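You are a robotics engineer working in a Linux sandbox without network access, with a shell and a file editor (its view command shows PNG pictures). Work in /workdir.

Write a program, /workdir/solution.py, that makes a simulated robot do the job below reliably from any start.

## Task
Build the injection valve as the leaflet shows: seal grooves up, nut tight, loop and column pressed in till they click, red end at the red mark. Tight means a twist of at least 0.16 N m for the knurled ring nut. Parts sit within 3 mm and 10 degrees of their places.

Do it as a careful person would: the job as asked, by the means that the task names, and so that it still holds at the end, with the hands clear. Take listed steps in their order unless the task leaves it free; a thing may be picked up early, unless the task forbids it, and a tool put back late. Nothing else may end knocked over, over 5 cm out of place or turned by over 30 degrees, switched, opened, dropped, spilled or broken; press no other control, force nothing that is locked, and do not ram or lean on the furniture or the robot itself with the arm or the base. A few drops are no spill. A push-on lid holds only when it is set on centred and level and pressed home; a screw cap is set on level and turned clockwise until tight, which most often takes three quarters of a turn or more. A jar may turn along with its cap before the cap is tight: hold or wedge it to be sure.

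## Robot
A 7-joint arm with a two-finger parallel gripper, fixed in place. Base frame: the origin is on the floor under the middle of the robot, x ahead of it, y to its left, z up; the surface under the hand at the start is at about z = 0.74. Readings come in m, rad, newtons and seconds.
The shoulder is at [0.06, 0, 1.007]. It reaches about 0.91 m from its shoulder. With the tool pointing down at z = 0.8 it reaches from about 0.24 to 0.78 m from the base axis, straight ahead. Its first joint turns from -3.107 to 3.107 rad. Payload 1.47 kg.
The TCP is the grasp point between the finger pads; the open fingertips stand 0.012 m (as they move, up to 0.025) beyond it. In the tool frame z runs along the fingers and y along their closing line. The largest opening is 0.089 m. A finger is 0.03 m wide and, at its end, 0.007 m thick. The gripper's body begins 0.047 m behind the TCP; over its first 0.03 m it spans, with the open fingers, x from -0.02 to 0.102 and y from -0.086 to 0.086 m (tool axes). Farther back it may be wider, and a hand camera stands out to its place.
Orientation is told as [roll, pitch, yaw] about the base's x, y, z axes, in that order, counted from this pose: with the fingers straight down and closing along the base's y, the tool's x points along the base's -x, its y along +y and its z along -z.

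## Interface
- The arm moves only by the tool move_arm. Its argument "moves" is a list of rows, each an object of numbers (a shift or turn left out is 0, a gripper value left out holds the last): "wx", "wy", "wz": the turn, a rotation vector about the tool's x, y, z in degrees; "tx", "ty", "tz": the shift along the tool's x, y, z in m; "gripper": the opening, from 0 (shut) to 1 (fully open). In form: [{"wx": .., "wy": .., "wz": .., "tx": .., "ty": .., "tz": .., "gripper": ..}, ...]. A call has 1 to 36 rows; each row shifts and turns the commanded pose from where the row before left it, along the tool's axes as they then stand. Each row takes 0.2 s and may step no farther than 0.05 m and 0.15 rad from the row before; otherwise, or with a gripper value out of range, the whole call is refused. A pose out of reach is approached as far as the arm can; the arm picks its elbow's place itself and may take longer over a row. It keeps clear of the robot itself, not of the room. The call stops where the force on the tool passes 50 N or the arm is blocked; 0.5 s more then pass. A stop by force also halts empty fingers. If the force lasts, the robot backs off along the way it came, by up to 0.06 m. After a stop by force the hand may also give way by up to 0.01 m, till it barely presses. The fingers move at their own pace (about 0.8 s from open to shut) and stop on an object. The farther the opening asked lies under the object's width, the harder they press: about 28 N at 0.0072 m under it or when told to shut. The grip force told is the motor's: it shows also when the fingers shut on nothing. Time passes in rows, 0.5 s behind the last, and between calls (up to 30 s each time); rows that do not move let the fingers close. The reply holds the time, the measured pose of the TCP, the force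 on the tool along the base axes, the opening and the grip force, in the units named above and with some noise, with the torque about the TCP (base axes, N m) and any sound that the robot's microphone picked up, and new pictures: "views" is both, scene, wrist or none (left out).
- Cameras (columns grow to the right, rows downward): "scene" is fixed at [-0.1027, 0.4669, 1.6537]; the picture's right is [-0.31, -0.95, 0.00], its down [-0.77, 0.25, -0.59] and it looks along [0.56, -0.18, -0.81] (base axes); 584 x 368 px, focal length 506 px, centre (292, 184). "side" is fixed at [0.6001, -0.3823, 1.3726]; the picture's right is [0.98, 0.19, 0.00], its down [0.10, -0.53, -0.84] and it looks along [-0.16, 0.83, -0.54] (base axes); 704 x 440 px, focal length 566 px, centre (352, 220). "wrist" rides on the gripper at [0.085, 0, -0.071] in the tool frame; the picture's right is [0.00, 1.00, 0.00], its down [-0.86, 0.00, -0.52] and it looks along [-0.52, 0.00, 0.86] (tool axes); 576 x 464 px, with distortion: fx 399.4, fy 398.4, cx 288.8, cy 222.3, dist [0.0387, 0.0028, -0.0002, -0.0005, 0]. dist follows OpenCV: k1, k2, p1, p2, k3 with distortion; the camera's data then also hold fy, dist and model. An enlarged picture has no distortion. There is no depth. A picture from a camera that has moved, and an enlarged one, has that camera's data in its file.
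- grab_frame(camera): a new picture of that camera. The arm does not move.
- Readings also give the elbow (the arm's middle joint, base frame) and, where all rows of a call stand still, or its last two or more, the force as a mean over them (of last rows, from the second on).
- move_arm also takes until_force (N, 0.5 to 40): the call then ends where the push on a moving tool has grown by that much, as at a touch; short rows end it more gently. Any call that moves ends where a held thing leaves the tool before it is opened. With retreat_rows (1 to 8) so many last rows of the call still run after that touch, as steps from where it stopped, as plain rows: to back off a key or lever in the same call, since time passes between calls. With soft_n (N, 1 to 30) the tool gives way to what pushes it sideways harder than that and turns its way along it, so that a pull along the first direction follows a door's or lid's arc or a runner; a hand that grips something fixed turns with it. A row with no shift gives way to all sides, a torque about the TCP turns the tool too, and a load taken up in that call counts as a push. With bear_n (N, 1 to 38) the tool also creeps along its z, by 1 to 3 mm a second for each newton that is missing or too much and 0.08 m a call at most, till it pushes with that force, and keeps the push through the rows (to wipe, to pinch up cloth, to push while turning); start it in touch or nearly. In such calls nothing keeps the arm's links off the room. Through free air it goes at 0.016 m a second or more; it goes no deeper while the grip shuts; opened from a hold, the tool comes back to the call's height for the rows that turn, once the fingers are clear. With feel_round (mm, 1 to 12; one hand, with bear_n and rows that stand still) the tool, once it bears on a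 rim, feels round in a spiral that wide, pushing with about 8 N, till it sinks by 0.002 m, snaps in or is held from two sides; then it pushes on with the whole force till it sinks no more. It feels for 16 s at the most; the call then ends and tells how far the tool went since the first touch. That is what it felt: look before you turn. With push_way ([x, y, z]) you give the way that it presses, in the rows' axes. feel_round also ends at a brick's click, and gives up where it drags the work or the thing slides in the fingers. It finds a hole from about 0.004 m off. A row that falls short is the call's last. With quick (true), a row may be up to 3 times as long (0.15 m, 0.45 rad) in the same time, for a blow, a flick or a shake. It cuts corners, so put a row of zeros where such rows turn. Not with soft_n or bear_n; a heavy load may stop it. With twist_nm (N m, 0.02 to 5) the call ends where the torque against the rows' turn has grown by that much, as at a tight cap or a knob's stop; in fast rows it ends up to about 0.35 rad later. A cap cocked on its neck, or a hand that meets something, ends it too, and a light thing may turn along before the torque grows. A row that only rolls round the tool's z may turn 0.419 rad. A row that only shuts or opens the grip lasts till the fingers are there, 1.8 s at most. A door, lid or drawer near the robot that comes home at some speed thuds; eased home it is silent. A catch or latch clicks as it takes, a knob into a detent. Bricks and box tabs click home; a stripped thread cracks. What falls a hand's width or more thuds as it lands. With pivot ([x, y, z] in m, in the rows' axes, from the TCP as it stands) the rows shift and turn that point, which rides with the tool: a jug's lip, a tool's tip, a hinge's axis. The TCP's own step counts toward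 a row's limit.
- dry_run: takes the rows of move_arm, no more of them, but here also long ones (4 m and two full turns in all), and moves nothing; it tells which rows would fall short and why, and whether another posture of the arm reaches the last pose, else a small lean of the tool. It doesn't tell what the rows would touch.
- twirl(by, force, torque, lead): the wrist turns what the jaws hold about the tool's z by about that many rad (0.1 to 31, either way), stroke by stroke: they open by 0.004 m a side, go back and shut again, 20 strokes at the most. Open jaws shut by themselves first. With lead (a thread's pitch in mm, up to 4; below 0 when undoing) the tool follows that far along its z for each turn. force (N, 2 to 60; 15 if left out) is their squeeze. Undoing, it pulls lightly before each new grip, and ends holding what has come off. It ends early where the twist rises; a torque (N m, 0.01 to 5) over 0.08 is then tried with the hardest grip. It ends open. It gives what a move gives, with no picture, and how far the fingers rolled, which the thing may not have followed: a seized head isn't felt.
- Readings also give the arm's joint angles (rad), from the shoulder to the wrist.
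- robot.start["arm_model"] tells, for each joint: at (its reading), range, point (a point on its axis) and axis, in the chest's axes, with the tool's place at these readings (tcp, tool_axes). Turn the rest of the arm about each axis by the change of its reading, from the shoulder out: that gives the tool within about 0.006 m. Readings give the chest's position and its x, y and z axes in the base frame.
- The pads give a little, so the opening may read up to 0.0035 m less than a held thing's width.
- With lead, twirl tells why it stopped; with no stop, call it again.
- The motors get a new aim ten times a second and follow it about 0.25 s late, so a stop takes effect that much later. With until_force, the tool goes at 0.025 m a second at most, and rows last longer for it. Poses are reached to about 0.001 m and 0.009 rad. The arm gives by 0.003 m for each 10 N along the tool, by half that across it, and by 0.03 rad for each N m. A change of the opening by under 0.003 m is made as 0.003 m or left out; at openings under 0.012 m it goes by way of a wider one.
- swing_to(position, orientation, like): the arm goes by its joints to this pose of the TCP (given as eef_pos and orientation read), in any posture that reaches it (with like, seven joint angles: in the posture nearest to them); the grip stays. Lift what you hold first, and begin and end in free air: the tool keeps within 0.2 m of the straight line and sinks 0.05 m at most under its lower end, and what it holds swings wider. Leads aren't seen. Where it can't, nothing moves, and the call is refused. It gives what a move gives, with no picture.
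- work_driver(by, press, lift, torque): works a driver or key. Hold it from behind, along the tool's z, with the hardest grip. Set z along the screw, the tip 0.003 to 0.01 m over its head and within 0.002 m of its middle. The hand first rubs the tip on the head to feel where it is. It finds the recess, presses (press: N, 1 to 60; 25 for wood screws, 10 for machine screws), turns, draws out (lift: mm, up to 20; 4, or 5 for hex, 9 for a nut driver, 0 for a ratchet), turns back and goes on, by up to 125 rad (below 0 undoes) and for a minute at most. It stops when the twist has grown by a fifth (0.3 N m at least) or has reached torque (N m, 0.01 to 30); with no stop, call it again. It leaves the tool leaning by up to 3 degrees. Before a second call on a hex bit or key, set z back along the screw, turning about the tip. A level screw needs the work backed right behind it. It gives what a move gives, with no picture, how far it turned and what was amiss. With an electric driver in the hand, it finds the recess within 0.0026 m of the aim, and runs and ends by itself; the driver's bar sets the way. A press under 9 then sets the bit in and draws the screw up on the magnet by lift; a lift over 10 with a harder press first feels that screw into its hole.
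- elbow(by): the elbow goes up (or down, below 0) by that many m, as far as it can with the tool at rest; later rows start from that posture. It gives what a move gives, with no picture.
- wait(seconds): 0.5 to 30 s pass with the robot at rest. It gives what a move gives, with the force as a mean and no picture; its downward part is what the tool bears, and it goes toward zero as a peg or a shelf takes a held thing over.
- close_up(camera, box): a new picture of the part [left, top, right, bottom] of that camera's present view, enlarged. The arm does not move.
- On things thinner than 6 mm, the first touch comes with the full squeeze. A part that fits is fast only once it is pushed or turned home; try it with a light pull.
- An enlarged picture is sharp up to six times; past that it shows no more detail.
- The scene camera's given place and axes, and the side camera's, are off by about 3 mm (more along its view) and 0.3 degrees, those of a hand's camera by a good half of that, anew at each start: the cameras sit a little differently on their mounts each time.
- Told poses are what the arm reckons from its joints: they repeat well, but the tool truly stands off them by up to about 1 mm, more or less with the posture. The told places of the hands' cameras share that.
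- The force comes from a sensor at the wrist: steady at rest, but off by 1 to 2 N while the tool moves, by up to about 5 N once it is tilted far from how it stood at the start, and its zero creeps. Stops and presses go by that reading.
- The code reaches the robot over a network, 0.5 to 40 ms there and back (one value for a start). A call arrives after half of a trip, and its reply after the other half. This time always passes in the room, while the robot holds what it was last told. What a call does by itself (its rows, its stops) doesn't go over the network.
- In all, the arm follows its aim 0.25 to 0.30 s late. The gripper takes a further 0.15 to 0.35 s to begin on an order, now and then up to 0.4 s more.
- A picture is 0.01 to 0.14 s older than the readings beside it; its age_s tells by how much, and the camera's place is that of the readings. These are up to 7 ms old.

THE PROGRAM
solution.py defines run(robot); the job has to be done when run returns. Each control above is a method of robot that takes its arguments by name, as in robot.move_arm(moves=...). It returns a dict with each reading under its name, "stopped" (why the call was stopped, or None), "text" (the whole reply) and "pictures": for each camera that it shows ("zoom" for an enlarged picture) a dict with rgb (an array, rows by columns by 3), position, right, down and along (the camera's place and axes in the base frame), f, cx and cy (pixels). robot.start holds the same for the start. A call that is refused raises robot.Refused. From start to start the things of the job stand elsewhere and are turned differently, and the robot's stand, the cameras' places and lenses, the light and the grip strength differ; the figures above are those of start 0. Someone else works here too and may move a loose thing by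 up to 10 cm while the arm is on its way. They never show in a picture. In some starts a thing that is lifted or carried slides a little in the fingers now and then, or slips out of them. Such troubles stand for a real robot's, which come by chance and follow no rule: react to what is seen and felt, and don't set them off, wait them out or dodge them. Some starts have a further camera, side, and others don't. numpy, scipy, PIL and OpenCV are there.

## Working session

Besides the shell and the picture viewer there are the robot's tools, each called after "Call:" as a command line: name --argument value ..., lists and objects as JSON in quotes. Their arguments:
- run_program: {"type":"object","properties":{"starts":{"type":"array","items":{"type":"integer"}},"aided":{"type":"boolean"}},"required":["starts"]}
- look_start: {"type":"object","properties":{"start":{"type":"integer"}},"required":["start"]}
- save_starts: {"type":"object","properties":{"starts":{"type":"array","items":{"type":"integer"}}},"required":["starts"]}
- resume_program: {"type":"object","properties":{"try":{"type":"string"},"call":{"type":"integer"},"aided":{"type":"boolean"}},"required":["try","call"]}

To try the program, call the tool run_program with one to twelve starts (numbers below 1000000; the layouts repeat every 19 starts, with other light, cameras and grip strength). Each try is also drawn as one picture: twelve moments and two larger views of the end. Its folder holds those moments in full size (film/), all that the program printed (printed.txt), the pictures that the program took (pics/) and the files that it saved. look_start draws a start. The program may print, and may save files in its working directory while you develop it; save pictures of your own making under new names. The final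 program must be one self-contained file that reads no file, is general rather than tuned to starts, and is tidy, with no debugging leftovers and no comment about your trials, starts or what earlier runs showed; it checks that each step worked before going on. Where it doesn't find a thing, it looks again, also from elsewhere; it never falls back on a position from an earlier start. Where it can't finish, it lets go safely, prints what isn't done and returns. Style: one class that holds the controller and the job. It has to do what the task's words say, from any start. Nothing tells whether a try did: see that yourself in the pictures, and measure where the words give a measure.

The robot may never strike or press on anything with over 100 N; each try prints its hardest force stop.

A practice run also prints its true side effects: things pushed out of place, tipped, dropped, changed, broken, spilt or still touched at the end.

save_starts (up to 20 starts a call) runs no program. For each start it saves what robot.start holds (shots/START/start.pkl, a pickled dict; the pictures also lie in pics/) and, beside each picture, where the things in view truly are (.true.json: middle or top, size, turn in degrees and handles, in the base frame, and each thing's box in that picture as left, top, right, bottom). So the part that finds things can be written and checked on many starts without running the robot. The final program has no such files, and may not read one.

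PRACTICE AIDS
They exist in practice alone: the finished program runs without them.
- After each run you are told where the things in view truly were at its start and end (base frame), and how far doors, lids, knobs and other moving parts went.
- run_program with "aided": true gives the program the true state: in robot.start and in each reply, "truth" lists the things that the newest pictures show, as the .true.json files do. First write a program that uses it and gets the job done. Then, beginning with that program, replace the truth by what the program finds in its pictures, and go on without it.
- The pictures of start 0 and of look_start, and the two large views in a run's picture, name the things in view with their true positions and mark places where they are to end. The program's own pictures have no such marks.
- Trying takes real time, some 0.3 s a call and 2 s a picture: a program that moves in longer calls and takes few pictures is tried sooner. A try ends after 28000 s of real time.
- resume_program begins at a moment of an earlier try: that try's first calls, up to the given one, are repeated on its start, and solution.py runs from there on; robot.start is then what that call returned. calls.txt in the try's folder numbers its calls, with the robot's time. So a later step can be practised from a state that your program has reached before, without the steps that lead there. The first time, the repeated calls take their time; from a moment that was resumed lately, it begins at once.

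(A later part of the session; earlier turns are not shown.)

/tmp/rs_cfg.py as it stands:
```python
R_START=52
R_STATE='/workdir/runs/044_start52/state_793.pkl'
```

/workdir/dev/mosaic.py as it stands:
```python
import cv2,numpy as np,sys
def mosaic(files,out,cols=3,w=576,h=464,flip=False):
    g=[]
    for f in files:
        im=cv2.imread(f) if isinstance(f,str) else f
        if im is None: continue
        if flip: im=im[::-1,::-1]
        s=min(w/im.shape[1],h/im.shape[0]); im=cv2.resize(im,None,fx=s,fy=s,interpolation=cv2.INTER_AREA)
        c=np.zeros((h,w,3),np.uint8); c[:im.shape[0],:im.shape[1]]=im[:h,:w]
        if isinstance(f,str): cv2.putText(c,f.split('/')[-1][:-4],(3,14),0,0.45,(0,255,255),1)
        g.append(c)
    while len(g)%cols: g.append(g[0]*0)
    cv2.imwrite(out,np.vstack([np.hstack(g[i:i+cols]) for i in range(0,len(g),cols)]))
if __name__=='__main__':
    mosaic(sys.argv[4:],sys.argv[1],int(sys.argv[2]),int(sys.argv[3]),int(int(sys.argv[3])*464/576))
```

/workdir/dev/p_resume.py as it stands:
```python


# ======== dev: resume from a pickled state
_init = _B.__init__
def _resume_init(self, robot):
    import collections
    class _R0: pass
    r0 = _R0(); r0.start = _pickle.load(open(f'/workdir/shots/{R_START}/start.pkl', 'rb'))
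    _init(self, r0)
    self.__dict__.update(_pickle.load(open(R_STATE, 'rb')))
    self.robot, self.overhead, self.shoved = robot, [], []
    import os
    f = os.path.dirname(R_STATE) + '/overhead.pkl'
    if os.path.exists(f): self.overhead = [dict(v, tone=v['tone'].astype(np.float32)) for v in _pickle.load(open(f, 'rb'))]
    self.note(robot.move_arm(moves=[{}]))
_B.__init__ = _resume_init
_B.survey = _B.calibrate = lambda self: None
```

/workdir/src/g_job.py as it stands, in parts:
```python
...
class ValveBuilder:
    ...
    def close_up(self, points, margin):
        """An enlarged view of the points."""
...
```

```bash
cd /workdir && cat src/f_plan.py src/e_arm.py; cat runs/048_start1142/printed.txt; cat runs/048_start1147/printed.txt
```

```text
# ---------------------------------------------------------------- the job's parts and their grips

HALVES = (0, PI)
FLAT, TURNED_OVER = PI / 2, PI
THIN = [(4.5, 2.8), (6, 2), (2, 2)]


def part(label, seat, entry, mate, grips, tilts, turns=None, short=0.0, rights=0.0):
    """seat: its place on the base.  entry: how far above that it first meets anything.
    mate: the thing that takes it.  grips: (place along its axis, how far the fingertips pass
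    that).  tilts: those of its axis at which it rests on a table.  turns: the turns about
    its axis that fit (None: any).  short: how far above the seat the fingers leave it.
    rights: the lean from which it safely rights itself."""
    return dict(label=label, seat=seat, entry=entry, mate=mate, grips=grips, tilts=tilts,
                turns=turns, short=short, rights=rights)


PARTS = dict(
    bearing=part("thrust bearing", shift(z=72.7), 5, "base", THIN, (0, FLAT), rights=0.8),
    rotor=part("rotor shaft", shift(z=58.7), 19, "base", [(27, 3.7), (28.5, 2)],
               (0, FLAT, 1.02, 2.72), HALVES),
    seal=part("rotor seal", shift(z=90.7), 5, "rotor", THIN, (0, FLAT), HALVES, rights=0.8),
    ring=part("stator ring", shift(z=72.7), 31, "base", [(15, 7), (21, 4)], (0, FLAT), HALVES,
              rights=0.5),
    stator=part("stator", shift(z=98.7), 5, "base", [(15, 6), (18, 4), (4, 2.5)],
                (0, 1.89, TURNED_OVER), HALVES, rights=0.7),
    nut=part("ring nut", shift(z=61.7), 59, "stator", [(36, 10), (43, 6), (14, 10)],
             (0, FLAT, TURNED_OVER), short=5.8, rights=0.35),
    loop=part("sample loop", shift(z=113.7), 7, "stator", [(42.5, 8), (42.5, 2), (16.5, 3)],
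              (FLAT, 0), HALVES),
    column=part("trap column", shift(92, -26, 56.7) @ turn(y=FLAT), 7, "base",
                [(place, 3.5) for place in (29, -29, 0, 9, -9)], (FLAT,), short=5.5),
    vial=part("waste vial", shift(100, 24, 45), 13, "base", [(25, 7), (42, 5), (10, 7)],
              (0, FLAT, TURNED_OVER), rights=0.2))
REVERSIBLE = dict(bearing=8, ring=26)
FLAT_RINGS = ("bearing", "seal", "ring")
LOOP_IN_STAND, COIL = shift(26, 0, 17), (0, 0, 42.5)
CLICKING = dict(loop=61.5, column=5)
THREAD_PITCH, TIGHT = 2.0, 0.24


def turned_over(height):
    return shift(z=height) @ turn(x=PI)


def squared(held):
    """The turn about a held part's axis that puts the fingers' closing line along y."""
    return turn(z=np.arctan2(held[1, 0], held[1, 1]))


def twins(name, pose, held):
    """The poses of a held part that are as good as this one."""
    if PARTS[name]["turns"] is None:
        turns = HALVES if name == "column" else np.arange(12) * PI / 6
        poses = [pose @ turn(z=a) @ squared(held) for a in turns]
    else:
        poses = [pose @ turn(z=a) for a in PARTS[name]["turns"]]
    if name in REVERSIBLE:
        poses += [p @ turned_over(REVERSIBLE[name]) for p in poses]
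    return poses


def set_down(name, pose, spot):
    """A part turned as in this pose, at a spot on the table."""
    pose = shift(*-pose[:3, 3]) @ pose
    return shift(*spot, TABLE - apply(pose, MODELS[name]["skin"])[:, 2].min()) @ pose


def table_goals(name, spot, tilt, bearings):
    """Goals for laying a held part down at that tilt, its top towards one of the bearings."""
    def goals(held):
        level = turn(z=PI / 2) if name == "loop" else squared(held)
        poses = [turn(z=bearing) @ turn(y=tilt) @ turn(z=a) @ level
                 for bearing in bearings for a in (HALVES if tilt else [0])]
        if name in REVERSIBLE:
            poses += [pose @ turned_over(REVERSIBLE[name]) for pose in poses]
        return [set_down(name, pose, spot) for pose in poses]

    return goals


def grips_of(name, pose):
    """(cost, pose of the part in the tool frame, width) for grips that come down on the part
    in this pose, the most natural ones first."""
    points, axis = MODELS[name]["skin"], pose[:3, 2]
    if abs(axis[2]) > 0.7 or name == "loop":
        angles = np.arange(0, 2 * PI, PI / 2 if name == "loop" else PI / 12)
        closings = [pose[:3, :3] @ [-np.sin(a), np.cos(a), 0] for a in angles]
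        closings = [closing for closing in closings if abs(closing[2]) < 0.8]
    else:
        level = np.cross(UP, axis) / np.linalg.norm(np.cross(UP, axis))
        closings = [apply(turn(*roll * axis), s * level) for roll in (0, 0.35, -0.35) for s in BOTH]
    choices = itertools.product(closings, np.arange(-64, 65, 8), enumerate(PARTS[name]["grips"]),
                                (0, 4, -4, 9, -9, 12, -12, 13.5, -13.5))
    choices = [(abs(tilt) / 12 + rank + abs(aside) / 6 + 9 * abs(closing[2]),
                closing, tilt, grip, aside) for closing, tilt, (rank, grip), aside in choices]
    for cost, closing, tilt, (height, depth), aside in sorted(choices, key=first):
        across = closing @ pose[:3, :3]
        width = 2 * (points[abs(points[:, 2] - height) < 1.5] @ across).max()
        down = closing * closing[2] - UP
        down /= np.linalg.norm(down)
        tool = shift(*apply(pose, [0, 0, height]))
        tool[:3, :3] = np.c_[np.cross(closing, down), closing, down]
        tool = tool @ turn(y=np.radians(tilt)) @ shift(aside, 0, depth - fingertip(width))
        held = inverse(tool) @ pose
        x, y, z = apply(held, points).T
        touched = (abs(x) < 15) & (z < fingertip(width)) & (abs(y) > width / 2 - 0.25)
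        if touched.any() and abs(y[touched]).max() < width / 2 + 0.6 and z.min() > -44 \
                and (name != "loop" or width > 20 or width > 8 and np.ptp(x[touched]) > 9):
            yield cost, held, width


@functools.lru_cache(8)
def box_corners(boxes):
    return np.array([c for b in boxes for c in itertools.product(b[:2], b[2:4], b[4:])])


def box_gap(boxes, points):
    """The least distance from the points to the hand's boxes, below 0 inside one."""
    points = points[(abs(points - [20, 0, -110]) < [120, 125, 205]).all(1)].astype(np.float32)
    if not len(points):
        return 99.0
    x, y, z = (np.maximum(low[:, None] - values, values - high[:, None]) for values, (low, high)
               in zip(points.T, np.array(boxes, np.float32).T.reshape(3, 2, -1)))
    return float(np.maximum(np.maximum(x, y), z).min())


def cramped(gap):
    """The cost of having only so much room."""
    return np.inf if gap < 1.2 else max(0.0, 6 - gap) ** 2 / 6


# ---------------------------------------------------------------- the arm

LEVEL_TOOL = np.diag([-1.0, 1.0, -1.0, 1.0])
CAMERA = np.array([85.0, 0.0, -71.0])
CAMERA_SLANT = np.radians(31.2)
WRIST, REACH, BENT_ELBOW = (0, 0, -247), 725, 0.66


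def tool_pose(reading):
    pose = shift(*1000 * np.asarray(reading["eef_pos"]))
    pose[:3, :3] = Rotation.from_euler("xyz", reading["orientation"]).as_matrix()
    return pose @ LEVEL_TOOL


def arm_of(start):
    told, chest = start["arm_model"], np.eye(4)
    chest[:3, :3] = np.transpose(start["chest axes"])
    chest[:3, 3] = 1000 * np.asarray(start["chest position"])
    axes = np.asarray(told["axis"]) @ chest[:3, :3].T
    return dict(at=np.array(start["joint angles"]), range=np.array(told["range"]),
                points=apply(chest, 1000 * np.asarray(told["point"])), tool=tool_pose(start),
                axes=axes / np.linalg.norm(axes, axis=1)[:, None])


def forward(arm, joints):
    """The tool's pose at these joint angles, and its Jacobian."""
    rotation, origin, points, axes = np.eye(3), np.zeros(3), [], []
    for point, axis, angle in zip(arm["points"], arm["axes"], joints - arm["at"]):
        points.append(rotation @ point + origin)
        axes.append(rotation @ axis)
        rotation = rotation @ cv2.Rodrigues(axis * angle)[0]
        origin = points[-1] - rotation @ point
    pose = shift(*origin)
    pose[:3, :3] = rotation
    pose = pose @ arm["tool"]
    return pose, np.vstack([np.cross(axes, pose[:3, 3] - points).T, np.transpose(axes)])


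def posture(arm, pose, spare=0.05):
    """Joint angles that reach the pose with the elbow up and room to spare, or None."""
    shoulder = arm["points"][1]
    if np.linalg.norm(apply(pose, WRIST) - shoulder) > REACH:
        return None
    joints = np.array([np.arctan2(*(pose[:3, 3] - shoulder)[1::-1]), 0.4, 0, 1.4, 0, 1.34, 0])
    across = forward(arm, joints)[0][:3, :3].T @ pose[:3, 0]
    joints[6] = np.arctan2(across[1], across[0])
    weights = np.repeat([0.001, 0.3], 3)
    for _ in range(20):
        reached, jacobian = forward(arm, joints)
        error = weights * np.r_[pose[:3, 3] - reached[:3, 3], rotation_of(pose @ inverse(reached))]
        if np.linalg.norm(error) < 3e-4:
            joints[6] = wrap(joints[6])
            inside = (joints > arm["range"][:, 0] + spare) & (joints < arm["range"][:, 1] - spare)
            return joints if inside.all() and joints[3] > BENT_ELBOW + spare else None
        jacobian = jacobian * weights[:, None] * [1, 1, 0, 1, 1, 1, 1]
        step = jacobian.T @ np.linalg.solve(jacobian @ jacobian.T + 1e-4 * np.eye(6), error)
        joints += step * min(1, 0.4 / abs(step).max())
        joints[3] = max(joints[3], 0.5)
    return None


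def between(start, end, pitch):
    """Poses from the start (left out) to the end, in steps that the arm accepts."""
    way, twist = (end - start)[:3, 3], rotation_of(inverse(start) @ end)
    count = 1 + int(max(np.linalg.norm(way) / pitch, np.linalg.norm(twist) / 0.14))
    return [shift(*k * way) @ start @ turn(*k * twist) for k in np.arange(1, count + 1) / count]


def rows_through(start, poses):
    rows = []
    for before, pose in zip([start, *poses], poses):
        step = inverse(before) @ pose
        numbers = np.r_[step[:3, 3] / 1000, np.degrees(rotation_of(step))]
        rows.append(dict(zip(("tx", "ty", "tz", "wx", "wy", "wz"), numbers.tolist())))
    return rows


def station(point, distance, bearing, elevation):
    """The tool pose whose camera looks at a point from that bearing, so steeply down."""
    pose = turn(z=bearing + PI) @ turn(y=elevation + CAMERA_SLANT - PI / 2) @ LEVEL_TOOL
    eye = point + distance * np.r_[np.cos(elevation) * np.array([np.cos(bearing), np.sin(bearing)]),
                                   np.sin(elevation)]
    return shift(*eye) @ pose @ shift(*-CAMERA)


install column: it sits badly in the fingers
install column: it sits badly in the fingers
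install column: it sits badly in the fingers
install column: it sits badly in the fingers
install column: it sits badly in the fingers
install column: it sits badly in the fingers
install column: it sits badly in the fingers
Not fitted: trap column, waste vial
install bearing: it slipped out of the fingers
install bearing: it was not found
install bearing: there is no way to get at it
install bearing: there is no way to get at it
install bearing: there is no way to get at it
install bearing: there is no way to get at it
install bearing: there is no way to get at it
Not fitted: thrust bearing, rotor shaft, rotor seal, stator ring, stator, ring nut, sample loop, trap column, waste vial
```

```bash
cd /workdir && tail -n 50 runs/048_start1142/calls.txt | cut -c1-220; ls runs/048_start1142/pics | tail -n 30; ls runs/049_start1142 | head -50; cat dev/hooks.py; cat dev/rs.sh; cat dev/t3.py; cat dev/lib.py
```

```text
176 357.9 s move_arm
177 359.4 s move_arm
178 359.4 s close_up
179 364.8 s move_arm
180 364.9 s close_up
181 365.9 s move_arm
182 368.4 s move_arm
183 370.2 s move_arm
184 371.6 s move_arm
185 375.3 s move_arm
186 375.3 s close_up
187 375.7 s close_up
188 377.1 s move_arm
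189 379.4 s move_arm
190 383.9 s move_arm
191 385.6 s move_arm
192 386.7 s move_arm
193 388.2 s move_arm
194 388.2 s close_up
195 391.0 s move_arm
196 391.7 s move_arm
197 392.6 s move_arm
198 393.9 s move_arm
199 395.9 s move_arm
200 397.6 s move_arm
201 399.3 s move_arm
202 402.0 s move_arm
203 403.4 s move_arm
204 403.4 s close_up
205 407.7 s move_arm
206 409.8 s move_arm
207 409.8 s close_up
208 411.7 s move_arm
209 413.8 s move_arm
210 414.9 s move_arm
211 416.3 s move_arm
212 422.6 s move_arm
213 422.6 s close_up
214 424.5 s move_arm
215 425.9 s move_arm
216 427.3 s move_arm
217 428.7 s move_arm
218 430.1 s move_arm
219 431.5 s move_arm
220 432.9 s move_arm
221 440.7 s move_arm
222 443.5 s move_arm
223 444.6 s move_arm
224 446.1 s move_arm
225 448.0 s move_arm
171_zoom.json
171_zoom.png
172_zoom.json
172_zoom.png
178_zoom.json
178_zoom.png
182_zoom.json
182_zoom.png
188_zoom.json
188_zoom.png
189_zoom.json
189_zoom.png
198_zoom.json
198_zoom.png
209_zoom.json
209_zoom.png
211_zoom.json
211_zoom.png
218_zoom.json
218_zoom.png
219_zoom.json
219_zoom.png
226_zoom.json
226_zoom.png
237_zoom.json
237_zoom.png
240_zoom.json
240_zoom.png
247_zoom.json
247_zoom.png
calls.txt
film
film.png
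log.txt
o001_nut.jpg
o002_rotor.jpg
o003_ring.jpg
o004_stator.jpg
o005_column.jpg
o006_column.jpg
o007_vial.jpg
o008_base.jpg
o009_bearing.jpg
o010_rotor.jpg
o011_seal.jpg
o012_vial.jpg
o013_base.jpg
o014_stand.jpg
o015_rotor.jpg
o016_vial.jpg
o017_stand.jpg
o018_rotor.jpg
o019_base.jpg
o020_base.jpg
o021_base.jpg
o022_base.jpg
o023_base.jpg
o024_base.jpg
o025_base.jpg
o026_base.jpg
o027_base.jpg
o028_base.jpg
o029_bearing.jpg
o030_bearing.jpg
o031_base.jpg
o032_bearing.jpg
o033_bearing.jpg
o034_bearing.jpg
o035_rotor.jpg
o036_rotor.jpg
o037_rotor.jpg
o038_rotor.jpg
o039_base.jpg
o040_rotor.jpg
o041_rotor.jpg
o042_rotor.jpg
o043_seal.jpg
o044_seal.jpg
o045_seal.jpg
o046_rotor.jpg


# ======== dev hooks
import time as _time, pickle as _pickle
np.set_printoptions(suppress=True, precision=2, linewidth=200)
_B = ValveBuilder
_S = dict(n=0, t0=_time.process_time())
def _p(pose):
    return f"{np.round(pose[:3,3],1)} y{np.degrees(np.arctan2(pose[1,0],pose[0,0])):.1f} t{np.degrees(np.arccos(np.clip(abs(pose[2,2]),0,1))):.1f}"
def _rel(self, pose):
    return _p(inverse(self.places['base']) @ pose) if 'base' in self.places else _p(pose)
def _draw(view, thing, pose, others, tag):
    im = view['rgb'][:, :, ::-1].copy()
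    for u, v in outline(thing, pose, view, others)[1]:
        cv2.circle(im, (int((u - .5) * 16), int((v - .5) * 16)), 16, (0, 0, 255), -1, cv2.LINE_AA, 4)
    _S['n'] += 1
    cv2.imwrite(f"o{_S['n']:03d}_{tag}.jpg", im)
    return _S['n']
_polish = polish
def polish(thing, pose, views, doubt, axes=np.eye(3), others=(), rough=0.0):
    out = _polish(thing, pose, views, doubt, axes, others, rough)
    name = [k for k, m in MODELS.items() if m is thing][0]
    n = _draw(views[0], thing, out[0], others, name)
    d = inverse(pose) @ out[0]
    print(f"   o{n} {name} {out[1]:.2f} n{sum(len(m[1]) for m in out[2])} {_p(out[0])} d{np.round(out[0][:3,3]-pose[:3,3],1)}")
    return out
def _wrap(name, after):
    old = getattr(_B, name)
    def new(self, *a, **k):
        t = _time.process_time()
        out = old(self, *a, **k)
        msg = after(self, out, *a, **k)
        if msg: print(f"[{self.reading['t']:.0f}{' cpu%.0f' % (_time.process_time()-t) if _time.process_time()-t > 1 else ''}] {name.replace('note', '')} {msg}")
        return out
    setattr(_B, name, new)
def _state(self):
    r = self.reading
    h = f" part {_rel(self, self.tool @ self.held)}" if self.holding else f" tool {_p(self.tool)}"
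    return f"F{np.array(r['ft_force'])} T{np.round(r['torque'],3).tolist()} w{self.width:.1f}{h}"
def _note(self, out, reading, *a):
    _S['calls'] = _S.get('calls', 0) + 1
    extra = [l for l in reading['text'].split('\n') if not l.startswith(('t:', 'eef_pos', 'orientation', 'ft_force', 'torque', 'width', 'finger_force', 'joint angles', 'elbow', 'chest', 'joints allow', 'mean force', 'stops so far'))]
    extra = ' | '.join(l for l in extra if l.strip())
    extra = extra.split('; the commanded')[0].replace('the force on the tool changed by as much as was asked', 'FORCE')
    if extra or self.holding or self.width < 2: return f"{_state(self)} :: {extra[:260]}"
_wrap('note', _note)
_tl = lambda p: f"{np.degrees(np.arccos(np.clip(-p[2,2],-1,1)))*np.sign(p[2,0]):.0f}"
_wrap('shove', lambda s, o, n: f"{n} {_p(s.tool)}")
_wrap('choose_grip', lambda s, o, n: f"{n} NONE" if o is None else f"{n} {'DETOUR ' + _p(o['goal']) if o['detour'] else 'direct'} tilt {_tl(s.places[n] @ inverse(o['held']))}>{_tl(o['goal'] @ inverse(o['held']))} open {o['opening']:.0f} held {_p(o['held'])}")
_NAMES = dict(bearing='thrust bearing', rotor='rotor shaft', seal='rotor seal', ring='stator ring', stator='stator', nut='knurled ring nut', loop='sample loop', column='trap column', vial='waste vial', stand='valve parts stand')
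def _err(name, pose):
    tr = _S.get('truth') or []
    tr = tr.get('things', []) if isinstance(tr, dict) else tr
    for t in tr:
        if t['name'] == _NAMES.get(name):
            return f" ERR{np.round(apply(pose, MODELS[name]['middle']) - 1000 * np.array(t['centre']), 1)} true y{t['yaw']} t{t.get('tilt')}"
    return ''
_view_of = view_of
class _Spy:
    def __init__(s, r): s.r = r
    def __getattr__(s, k):
        f = getattr(s.r, k)
        if k not in ('close_up', 'grab_frame'): return f
        def g(**kw):
            o = f(**kw); _S['truth'] = o.get('truth'); return o
        return g
_wrap('survey', lambda s, o: '; '.join(f"{k} {_p(v)}" for k, v in s.places.items()))
_wrap('search', lambda s, o, n: f"{n} {_p(s.places[n])} up{s.places[n][2,2]:.1f}" + _err(n, s.places[n]))
_wrap('calibrate', lambda s, o: f"mount {s.mount[:3,3]} {1000*rotation_of(s.mount)} base {_p(s.places['base'])}")
_wrap('measure_held', lambda s, o, *a, **k: f"held {_p(s.held)}" + _err(s.holding, s.tool @ s.held))
_wrap('inspect', lambda s, o, n: f"{n} " + (str(np.round(s.offset(n, s.places[n]), 2)) + _err(n, s.places[n]) if o else 'lost'))
_wrap("drift_of", lambda s, o, m, *a: f"{m} {np.round((o @ s.seat(m))[:2,3]-s.seat(m)[:2,3],2)} yaw{np.degrees(rotation_of(o)[2]):.1f}")
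_wrap('press_home', lambda s, o, *a: f"{s.clicked} {_state(s)}")
_wrap('put_down', lambda s, o, *a: "put down")
def _done(s, o, step, *a):
    _pickle.dump({k: v for k, v in s.__dict__.items() if k not in ('robot', 'overhead', 'first_view')} | dict(overhead=[{k: v[k] for k in ('camera', 'told', 'f', 'centre', 'size', 'station')} for v in s.overhead]), open(f"state_{s.reading['t']:.0f}.pkl", 'wb'))
    return f"=== {a} {o}" if a else None
_wrap('attempt', _done)
_wrap('pin_down', lambda s, o, n, p, v: f"{n} {o[0]:.2f}" + _err(n, o[1]))
for _n in ('survey', 'calibrate', 'install', 'free_hand'):
    getattr(_B, _n).__name__ = _n
_run = run
def run(robot):
    import contextlib, traceback
    with open('log.txt', 'w') as f, contextlib.redirect_stdout(f):
        try: _run(_Spy(robot))
        except Exception: traceback.print_exc(file=f); raise
    print(' | '.join(l.strip() for l in open('log.txt') if l[0] not in '[ ')[:900])
_wrap('swing', lambda s, o, p: f"{o} j{np.round(s.reading['joint angles'],1)}" if len(s.overhead) else None)
def _keep(s, o):
    _pickle.dump([{k: (v[k].astype(np.float16) if k == 'tone' else v[k]) for k in ('camera', 'told', 'f', 'centre', 'size', 'station', 'tone')} for v in s.overhead], open('overhead.pkl', 'wb'))
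_wrap('calibrate', _keep)
_B.calibrate.__name__ = 'calibrate'
_wide_open = wide_open
def wide_open(view, pose, height):
    inner, rim = ring_tones(view, pose, (20, 25), height)
    print(f"   BORE {np.median(inner / np.maximum(rim, 0.01)):.2f} rim {np.median(rim):.2f} h{height} up{pose[2,2]:.1f}" + _err('nut', pose))
    return _wide_open(view, pose, height)
_attempt0 = _B.attempt
def _attempt(self, step, *a):
    import traceback
    def guarded(*b):
        try: return step(*b)
        except ValueError: print('VALUEERROR ' + traceback.format_exc().replace('\n', ' | ')[-400:]); raise
    guarded.__name__ = step.__name__
    return _attempt0(self, guarded, *a)
_B.attempt = _attempt
_kt = _B.keep_track
def _keep_track(self, view):
    old = dict(self.places); _kt(self, view)
    for k in old:
        if self.places.get(k) is not old[k]: print(f"[{self.reading['t']:.0f}] TRACK {k} was {_p(old[k])}{_err(k, old[k])} now " + (_p(self.places[k]) + _err(k, self.places[k]) if k in self.places else 'forgotten'))
_B.keep_track = _keep_track
#!/bin/bash
# rs.sh run t : build a resuming solution, print the call number
cd /workdir; s=${1##*start}
printf "R_START=$s\nR_STATE='/workdir/runs/$1/state_$2.pkl'\n$3\n" > /tmp/rs_cfg.py
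dev/build.sh dev/hooks.py dev/p_resume.py /tmp/rs_cfg.py
python3 - <<PY
import pickle
t=pickle.load(open('runs/$1/state_$2.pkl','rb'))['reading']['t']
print([l.split()[0] for l in open('runs/$1/calls.txt') if abs(float(l.split()[1])-t)<0.11])
PY
from lib import *
def load(f):
    b=ValveBuilder.__new__(ValveBuilder); b.__dict__.update(pickle.load(open(f,'rb'))); b.holding=None; b.__dict__.setdefault('shunned',[]); return b
tl=lambda p:round(np.degrees(np.arccos(np.clip(-p[2,2],-1,1)))*np.sign(p[2,0]))
def chain(b,name,log):
    for step in range(5):
        g=b.choose_grip(name)
        if g is None: log.append('NONE'); return False
        goal=g['goal']
        log.append(f"{'D' if not g['detour'] else 't%d:'%(180-abs(tl(goal)))}{tl(b.places[name]@inverse(g['held']))}>{tl(goal@inverse(g['held']))}")
        if not g['detour']: return True
        up=abs(goal[2,2]) if name in REVERSIBLE else goal[2,2]
        if up>0.5: goal=shift(*goal[:2,3],740)@turn(z=rng.uniform(0,6.3) if name!='rotor' else np.radians(yaw(goal)))
        elif name=='seal': goal=swivel(goal,np.cross(UP,goal[:3,2])*goal[2,2],goal[:3,3])
        b.places[name]=goal
    log.append('LOOP'); return False
rng=np.random.default_rng(0)
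if __name__=='__main__':
  for name in sys.argv[1:]:
    for tilt in list(PARTS[name]['tilts'])+[PI]*(name=='seal'):
        if tilt==0: continue
        out=[];t=time.time()
        for k in range(5):
            b=load(sorted(glob.glob('runs/016_start0/state_*'),key=os.path.getmtime)[2])
            for n in PARTS:
                if n==name: break
                b.places[n]=b.places['base']@PARTS[n]['seat']
            xy=[(330,220),(480,250),(590,390),(300,600),(560,120)][k]
            b.places[name]=shift(*xy,740)@turn(z=rng.uniform(0,6.3))@resting(name,(tilt,0))@turn(z=rng.uniform(0,6.3)*(name!='loop'))
            log=[]; chain(b,name,log); out.append(' '.join(log))
        print(name,round(tilt,2),' | '.join(out),round(time.time()-t),'s',flush=True)
import sys,glob,pickle,json,time,os
sys.path.insert(0,'/workdir/dev')
from mosaic import mosaic
exec(''.join(open(f).read() for f in sorted(glob.glob('/workdir/src/*.py'))))
def loadv(f,mount=np.eye(4)):
    if f.endswith('.png'):
        p=json.load(open(f[:-4]+'.json')); p['rgb']=cv2.imread(f)[:,:,::-1]; return view_of(p,mount)
    return view_of(list(pickle.load(open(f,'rb'))['pictures'].values())[0],mount)
def overlay(view,things,S=1,others=()):
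    im=cv2.resize(view['rgb'][:,:,::-1],None,fx=S,fy=S)
    for th,pose in things:
        for u,v in outline(th,pose,view,others)[1]: cv2.circle(im,(int((u*S-.5)*16),int((v*S-.5)*16)),16,(0,0,255),-1,cv2.LINE_AA,4)
    return im
def yaw(p): return np.degrees(np.arctan2(p[1,0],p[0,0]))
np.set_printoptions(suppress=True,precision=2,linewidth=200)
```

View /workdir/runs/048_start1142/pics/247_zoom.png

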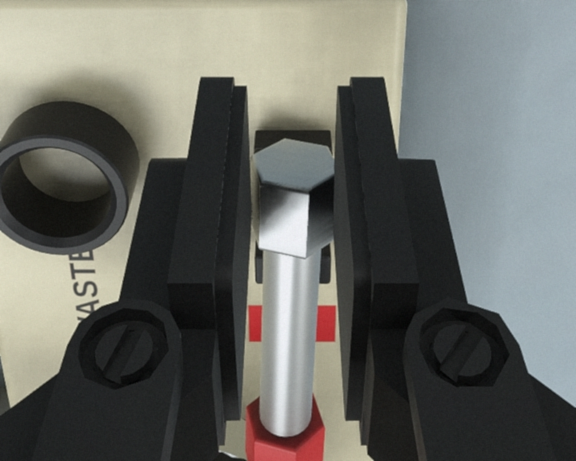

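```bash
cd /workdir && python3 dev/mosaic.py /tmp/m.png 3 500 runs/048_start1142/pics/237_zoom.png runs/048_start1142/pics/240_zoom.png runs/048_start1142/pics/247_zoom.png; cat runs/048_start1142/pics/247_zoom.json; echo; cat runs/048_start1142/pics/240_zoom.json; echo; ls runs/048_start1142 runs/048_start1142/film; grep -n "column" runs/049_start1142/log.txt | tail -n 30 | cut -c1-220; cat dev/p_resume.py
```

```text
{"position": [0.4474, 0.3796, 0.9307], "right": [-0.7077, -0.7065, -0.0011], "down": [-0.6481, 0.6487, 0.399], "along": [-0.2812, 0.2832, -0.917], "f": 785.4, "cx": 289.3, "cy": -9.3, "age_s": 0.023}
{"position": [0.6019, 0.5567, 0.8869], "right": [0.9467, -0.3222, 0.0047], "down": [-0.2984, -0.8708, 0.3909], "along": [-0.1219, -0.3714, -0.9205], "f": 903.4, "cx": 288.5, "cy": 12.0, "age_s": 0.047}
runs/048_start1142:
calls.txt
film
film.png
pics
printed.txt
solution.py

runs/048_start1142/film:
00_0s.png
01_15s.png
02_37s.png
03_78s.png
04_100s.png
05_122s.png
06_160s.png
07_190s.png
08_224s.png
09_266s.png
10_396s.png
11_448s.png
205:   o109 column 0.35 n13 [374.9 451.9 874. ] y54.6 t10.6 d[0.2 0.1 0.2]
206:   o110 column 0.21 n25 [375.6 451.1 814.3] y35.2 t2.3 d[ 0.2  0.2 -0.8]
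207:   o111 column 0.37 n29 [376.1 451.1 842.6] y54.6 t3.4 d[ 0.2  0.6 -0. ]
208:   o112 column 0.24 n28 [377.7 449.2 817.2] y34.9 t5.0 d[-0.1  0.7  0.1]
209:   o113 column 0.30 n26 [378.3 448.5 842.9] y54.4 t5.5 d[0.  0.4 0.4]
210:   o114 column 0.16 n19 [382.9 443.  819.8] y34.9 t11.5 d[ 0.6 -1.  -0.4]
211:   o115 column 0.26 n25 [381.3 445.5 841.9] y53.9 t12.0 d[ 0.3  0.2 -0. ]
214:   o116 column 0.63 n70 [369.3 457.5 824.6] y44.9 t89.8 d[ 0.2 -0.1  0.3]
215:   o117 column 0.60 n66 [368.4 458.4 824.1] y45.0 t89.1 d[ 0.1 -0.   0.5]
216:   o118 column 0.57 n62 [367.7 459.2 825.6] y43.5 t85.7 d[-0.4  0.6 -0.1]
217:   o119 column 0.59 n62 [367.9 458.9 824.6] y45.9 t86.4 d[ 0.4 -0.3 -0.3]
218:   o120 column 0.57 n61 [365.4 461.4 825.6] y41.7 t80.1 d[-0.3  0.3  0.3]
219:   o121 column 0.58 n58 [368.1 458.8 826.9] y47.5 t80.9 d[ 0.5 -0.4  0.2]
220:   o122 column 0.29 n32 [371.6 455.  818.5] y39.6 t70.4 d[-0.1  0.1 -0.1]
221:   o123 column 0.43 n37 [365.2 461.7 827.9] y50.7 t70.4 d[ 0.2 -0.1 -0.2]
222:   o124 column 0.28 n30 [375.3 451.3 818.6] y36.9 t62.6 d[ 0.7 -0.6 -0.1]
228:   o126 column 0.57 n74 [369.4 457.8 797.7] y44.9 t89.7 d[0.2 0.3 0.9]
229:   o127 column 0.55 n72 [369.  458.  798.9] y44.7 t89.9 d[-0.  -0.1 -0.9]
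230:   o128 column 0.73 n95 [369.1 458.3 796.9] y45.0 t89.9 d[ 0.   0.1 -0.6]
231:[428] inspect column [0.8  0.11 0.  ] ERR[ 1.1 -0.7 -0.1] true y-45.0 t15
240:   o129 column 0.68 n89 [369.4 457.3 796.9] y44.8 t89.8 d[ 0.3 -0.2  0.1]
241:   o130 column 0.62 n81 [369.2 457.6 796.2] y44.5 t89.4 d[ 0.1 -0.6 -0.7]
242:   o131 column 0.67 n88 [369.2 457.5 796.4] y44.4 t89.4 d[ 0.4 -0.4  0.2]
243:[443] inspect column [0.32 0.09 0.  ] ERR[ 0.4  0.3 -0.1] true y-45.0 t15
244:[443] press_home {'loop', 'column'} F[ 0.2 -0.5  0.6] T[0.08, 0.04, -0.02] w44.6 tool [370.4 457.5 865.6] y-45.1 t0.2
245:[443 cpu3] attempt === ('column',) True
279:   o152 column 0.55 n72 [369.1 457.5 796.3] y44.9 t89.8 d[-0.1  0.  -0.4]
280:   o153 column 0.71 n93 [369.3 457.5 796.3] y44.6 t89.6 d[-0.2  0.2 -0.6]
281:   o154 column 0.67 n86 [369.4 457.3 796. ] y44.8 t89.7 d[-0.   0.  -0.4]
282:[478] inspect column [ 0.11 -0.48  0.01] ERR[ 0.3  0.5 -0.7] true y-45.0 t15


# ======== dev: resume from a pickled state
_init = _B.__init__
def _resume_init(self, robot):
    import collections
    class _R0: pass
    r0 = _R0(); r0.start = _pickle.load(open(f'/workdir/shots/{R_START}/start.pkl', 'rb'))
    _init(self, r0)
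    self.__dict__.update(_pickle.load(open(R_STATE, 'rb')))
    self.robot, self.overhead, self.shoved = robot, [], []
    import os
    f = os.path.dirname(R_STATE) + '/overhead.pkl'
    if os.path.exists(f): self.overhead = [dict(v, tone=v['tone'].astype(np.float32)) for v in _pickle.load(open(f, 'rb'))]
    self.note(robot.move_arm(moves=[{}]))
_B.__init__ = _resume_init
_B.survey = _B.calibrate = lambda self: None
```

View /tmp/m.png

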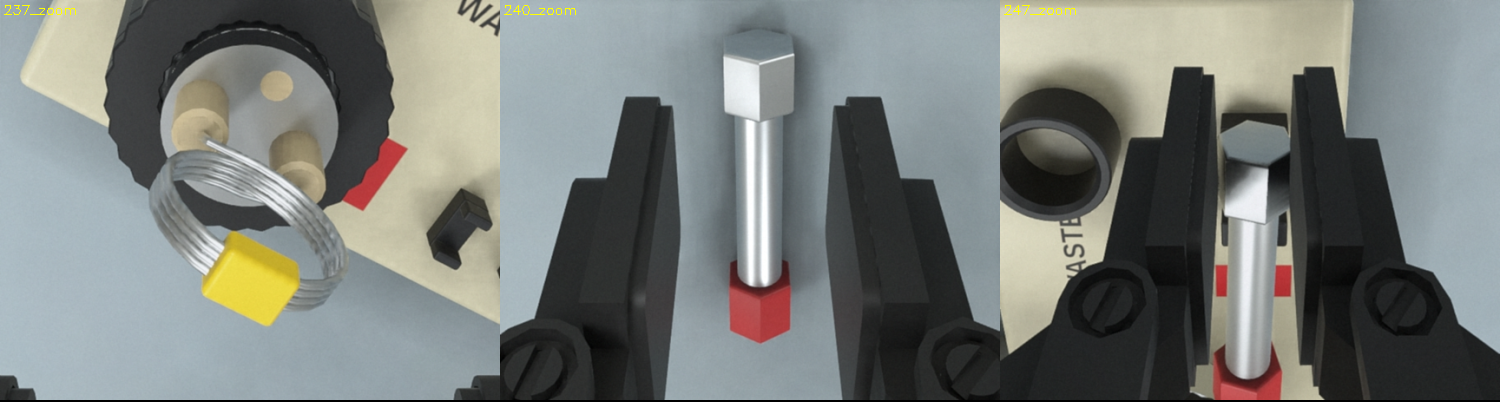

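```bash
cd /workdir && cat > solution.py <<'EOF'
def run(robot):
    r = robot.close_up(camera="wrist", box=[100, 100, 476, 403])
    print(r["eef_pos"], r["orientation"], r["width"])
    tr = r["truth"]
    tr = tr.get("things", []) if isinstance(tr, dict) else tr
    for t in tr:
        if "column" in t["name"]:
            print(t)
    robot.grab_frame(camera="scene")
EOF
```

```text
(no output)
```

Call:
resume_program --try "048_start1142" --call 212 --aided true

```text
start 1142: the program crashed; ended at 423 s after 1 calls; force stops 0; side effects: iv column is still touched; picture: runs/050_start1142/film.png
truly, at the start (base frame, m): thrust bearing middle [0.231, 0.64, 0.744], turned -162.0 degrees; rotor shaft middle [0.426, 0.743, 0.759], turned 109.0 degrees; rotor seal middle [0.177, 0.616, 0.744], turned -78.0 degrees; stator ring middle [0.267, 0.416, 0.753], turned 38.0 degrees; stator middle [0.511, 0.56, 0.751], turned 24.0 degrees; waste vial middle [0.426, 0.554, 0.764], turned -154.0 degrees; knurled ring nut middle [0.473, 0.296, 0.765], turned -42.0 degrees; sample loop middle [0.345, 0.646, 0.788], turned -35.0 degrees; trap column middle [0.571, 0.461, 0.747], turned 72.0 degrees; yellow stopcock middle [0.573, 0.268, 0.775], turned -45.0 degrees; blue stopcock middle [0.604, 0.236, 0.775], turned -45.0 degrees; red stopcock middle [0.635, 0.205, 0.775], turned -45.0 degrees; blue sorbent cartridge middle [0.607, 0.302, 0.777], turned -45.0 degrees; yellow sorbent cartridge middle [0.639, 0.271, 0.777], turned -45.0 degrees; red sorbent cartridge middle [0.67, 0.24, 0.777], turned -45.0 degrees
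truly, at the end (base frame, m): thrust bearing middle [0.322, 0.541, 0.817], turned -162.0 degrees; rotor shaft middle [0.322, 0.541, 0.818], turned 135.0 degrees; rotor seal middle [0.322, 0.541, 0.835], turned -46.0 degrees; stator ring middle [0.322, 0.541, 0.826], turned -45.0 degrees; stator middle [0.322, 0.541, 0.85], turned -45.0 degrees; waste vial middle [0.426, 0.554, 0.764], turned -154.0 degrees; knurled ring nut middle [0.322, 0.541, 0.826], turned 2.0 degrees; sample loop middle [0.322, 0.541, 0.885], turned -46.0 degrees; trap column middle [0.368, 0.459, 0.824], turned -47.0 degrees; yellow stopcock middle [0.573, 0.268, 0.775], turned -45.0 degrees; valve parts stand middle [0.325, 0.661, 0.752], turned -34.0 degrees; blue sorbent cartridge middle [0.607, 0.302, 0.777], turned -45.0 degrees; blue fraction tube middle [0.639, 0.333, 0.789], turned -45.0 degrees; blue stopcock middle [0.604, 0.236, 0.775], turned -45.0 degrees; yellow sorbent cartridge middle [0.639, 0.271, 0.777], turned -45.0 degrees; red fraction tube middle [0.67, 0.302, 0.789], turned -45.0 degrees
Traceback (most recent call last):
  File "solution.py", line 3, in run
    print(r["eef_pos"], r["orientation"], r["width"])
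          ~^^^^^^^^^^^
KeyError: 'eef_pos'
```

Call:
save_starts --starts '[1142,1147,1140,1148]'

```text
shots/1142: start.pkl, pics/000_scene.true.json, pics/000_wrist.true.json, pics/000_side.true.json
shots/1147: start.pkl, pics/000_scene.true.json, pics/000_wrist.true.json, pics/000_side.true.json
shots/1140: start.pkl, pics/000_scene.true.json, pics/000_wrist.true.json, pics/000_side.true.json
shots/1148: start.pkl, pics/000_scene.true.json, pics/000_wrist.true.json, pics/000_side.true.json
```

```bash
cd /workdir && ls runs/049_start1142/*.pkl; cat runs/050_start1142/printed.txt | head; ls runs/050_start1142/pics; sed -n 180,225p runs/049_start1142/log.txt | cut -c1-200; grep -n "def view_of" -A22 src/c_fit.py
```

```text
runs/049_start1142/overhead.pkl
runs/049_start1142/state_108.pkl
runs/049_start1142/state_144.pkl
runs/049_start1142/state_175.pkl
runs/049_start1142/state_207.pkl
runs/049_start1142/state_233.pkl
runs/049_start1142/state_362.pkl
runs/049_start1142/state_39.pkl
runs/049_start1142/state_401.pkl
runs/049_start1142/state_443.pkl
runs/049_start1142/state_473.pkl
runs/049_start1142/state_478.pkl
runs/049_start1142/state_479.pkl
runs/049_start1142/state_83.pkl
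Traceback (most recent call last):
  File "solution.py", line 3, in run
    print(r["eef_pos"], r["orientation"], r["width"])
          ~^^^^^^^^^^^
KeyError: 'eef_pos'
248_zoom.json
248_zoom.png
[413]  F[ 0.2 -0.2 -0.6] T[0.04, 0.05, -0.01] w14.9 part [231.9 119.8  14.6] y-153.1 t89.9 :: 
[419]  F[ 0.8 -0.1 -0.3] T[0.02, 0.13, -0.03] w14.9 part [ 91.8 -26.1  83.7] y90.1 t89.8 :: 
   o86 column 0.61 n66 [369.3 457.4 824. ] y45.9 t89.5 d[ 0.3 -0.1  0.2]
   o87 column 0.56 n61 [368.2 458.4 823.5] y46.2 t88.7 d[ 0.7 -0.5  1.5]
   o88 column 0.52 n54 [367.1 459.6 824.9] y45.2 t85.2 d[ 0.5 -0.3  1.7]
   o89 column 0.46 n49 [366.2 460.3 822.3] y46.6 t85.3 d[0.  0.  0.3]
   o90 column 0.51 n51 [365.4 461.3 825.1] y43.7 t79.7 d[0.1 0.  0.5]
   o91 column 0.48 n46 [367.6 459.2 827.2] y47.6 t77.5 d[-0.9  1.2 -0.7]
   o92 column 0.36 n35 [361.9 464.4 825.8] y41.6 t72.3 d[-0.1 -0.2  0.6]
   o93 column 0.48 n44 [367.9 458.9 827.6] y48.7 t69.5 d[ 0.1  0.3 -0.9]
   o94 column 0.42 n38 [366.4 460.2 824.6] y41.8 t63.7 d[-0.7  0.8  1.2]
   o95 column 0.49 n46 [369.6 457.2 826.7] y49.4 t63.4 d[ 0.5 -0.1  0.7]
   o96 column 0.19 n9 [378.4 448.  820.7] y39.2 t55.6 d[ 0.4 -0.3  0.4]
   o97 column 0.45 n36 [372.3 454.8 831.7] y50.4 t55.7 d[ 0.8 -0.1 -0.2]
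   o98 column 0.39 n13 [374.1 452.3 794.3] y38.4 t47.8 d[-0.4  0.4 -0.5]
   o99 column 0.36 n12 [367.7 459.  869.7] y51.4 t48.2 d[ 0.7 -0.5  0.3]
   o100 column 0.40 n10 [375.8 450.6 790. ] y37.4 t40.5 d[-0.5  0.6 -0.1]
   o101 column 0.23 n5 [364.9 461.8 874.3] y52.5 t40.4 d[0.2 0.  0.1]
   o102 column 0.50 n9 [380.6 445.7 792. ] y36.6 t32.4 d[ 0.  -0.1  0.2]
   o103 column 0.33 n10 [369.8 456.5 874.3] y52.9 t33.5 d[ 0.1 -0.2  0.7]
   o104 column 0.27 n10 [380.8 445.6 807.9] y35.9 t25.7 d[ 0.4 -0.3 -0.9]
   o105 column 0.38 n12 [372.4 454.2 874.8] y53.8 t26.0 d[ 1.  -0.9  0.4]
   o106 column 0.21 n21 [382.6 442.9 810.9] y35.6 t18.0 d[ 0.9 -1.7  0. ]
   o107 column 0.34 n12 [373.6 453.1 874.4] y54.2 t18.2 d[ 0.7 -0.5  0.6]
   o108 column 0.21 n24 [376.7 450.1 815.5] y35.6 t11.5 d[-0.8  1.2  0.7]
   o109 column 0.35 n13 [374.9 451.9 874. ] y54.6 t10.6 d[0.2 0.1 0.2]
   o110 column 0.21 n25 [375.6 451.1 814.3] y35.2 t2.3 d[ 0.2  0.2 -0.8]
   o111 column 0.37 n29 [376.1 451.1 842.6] y54.6 t3.4 d[ 0.2  0.6 -0. ]
   o112 column 0.24 n28 [377.7 449.2 817.2] y34.9 t5.0 d[-0.1  0.7  0.1]
   o113 column 0.30 n26 [378.3 448.5 842.9] y54.4 t5.5 d[0.  0.4 0.4]
   o114 column 0.16 n19 [382.9 443.  819.8] y34.9 t11.5 d[ 0.6 -1.  -0.4]
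   o115 column 0.26 n25 [381.3 445.5 841.9] y53.9 t12.0 d[ 0.3  0.2 -0. ]
[419] measure_held held [-38.5   0.   19.8] y-92.6 t82.3 ERR[ 1.3 -1.6  0. ] true y-44.0 t15
[422]  F[ 0.8 -0.1 -0.5] T[0.01, 0.14, -0.04] w14.9 part [ 91.9 -26.   84.3] y90.1 t90.0 :: 
   o116 column 0.63 n70 [369.3 457.5 824.6] y44.9 t89.8 d[ 0.2 -0.1  0.3]
   o117 column 0.60 n66 [368.4 458.4 824.1] y45.0 t89.1 d[ 0.1 -0.   0.5]
   o118 column 0.57 n62 [367.7 459.2 825.6] y43.5 t85.7 d[-0.4  0.6 -0.1]
   o119 column 0.59 n62 [367.9 458.9 824.6] y45.9 t86.4 d[ 0.4 -0.3 -0.3]
   o120 column 0.57 n61 [365.4 461.4 825.6] y41.7 t80.1 d[-0.3  0.3  0.3]
   o121 column 0.58 n58 [368.1 458.8 826.9] y47.5 t80.9 d[ 0.5 -0.4  0.2]
   o122 column 0.29 n32 [371.6 455.  818.5] y39.6 t70.4 d[-0.1  0.1 -0.1]
   o123 column 0.43 n37 [365.2 461.7 827.9] y50.7 t70.4 d[ 0.2 -0.1 -0.2]
   o124 column 0.28 n30 [375.3 451.3 818.6] y36.9 t62.6 d[ 0.7 -0.6 -0.1]
[422] measure_held held [-38.3  -0.1  19.6] y-93.6 t82.1 ERR[ 1.3 -0.5  0.6] true y-45.0 t15
   o125 base 0.82 n61 [322.7 541.2 740.1] y-45.1 t0.0 d[-0.   0.2  0. ]
[422] drift_of base [-0.01  0.15] yaw0.0
12:def view_of(picture, mount=np.eye(4)):
13-    """A picture without distortion, with its camera corrected by `mount`."""
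14-    rgb, f = np.ascontiguousarray(picture["rgb"]), picture["f"]
15-    centre = np.array([picture["cx"], picture["cy"]], float)
16-    if picture.get("dist") is not None:
17-        lens = np.array([[f, 0, centre[0] - 0.5], [0, picture.get("fy", f), centre[1] - 0.5],
18-                         [0, 0, 1]])
19-        plain = lens.copy()
20-        plain[1, 1] = f
21-        rgb = cv2.undistort(rgb, lens, np.asarray(picture["dist"], float), None, plain)
22-    told = told_camera(picture)
23-    return dict(rgb=rgb, f=f, centre=centre, told=told, camera=told @ mount,
24-                size=np.array(rgb.shape[1::-1]),
25-                tone=cv2.GaussianBlur(np.sqrt(rgb.astype(np.float32) / 255), (0, 0), 0.8))
26-
27-
28-def project(view, points):
29-    """Pixels of the points, and the mm that a pixel covers there."""
30-    local = (points - view["camera"][:3, 3]) @ view["camera"][:3, :3]
31-    scale = np.maximum(local[..., 2:], 1.0) / view["f"]
32-    return local[..., :2] / scale + view["centre"], scale[..., 0]
33-
34-
```

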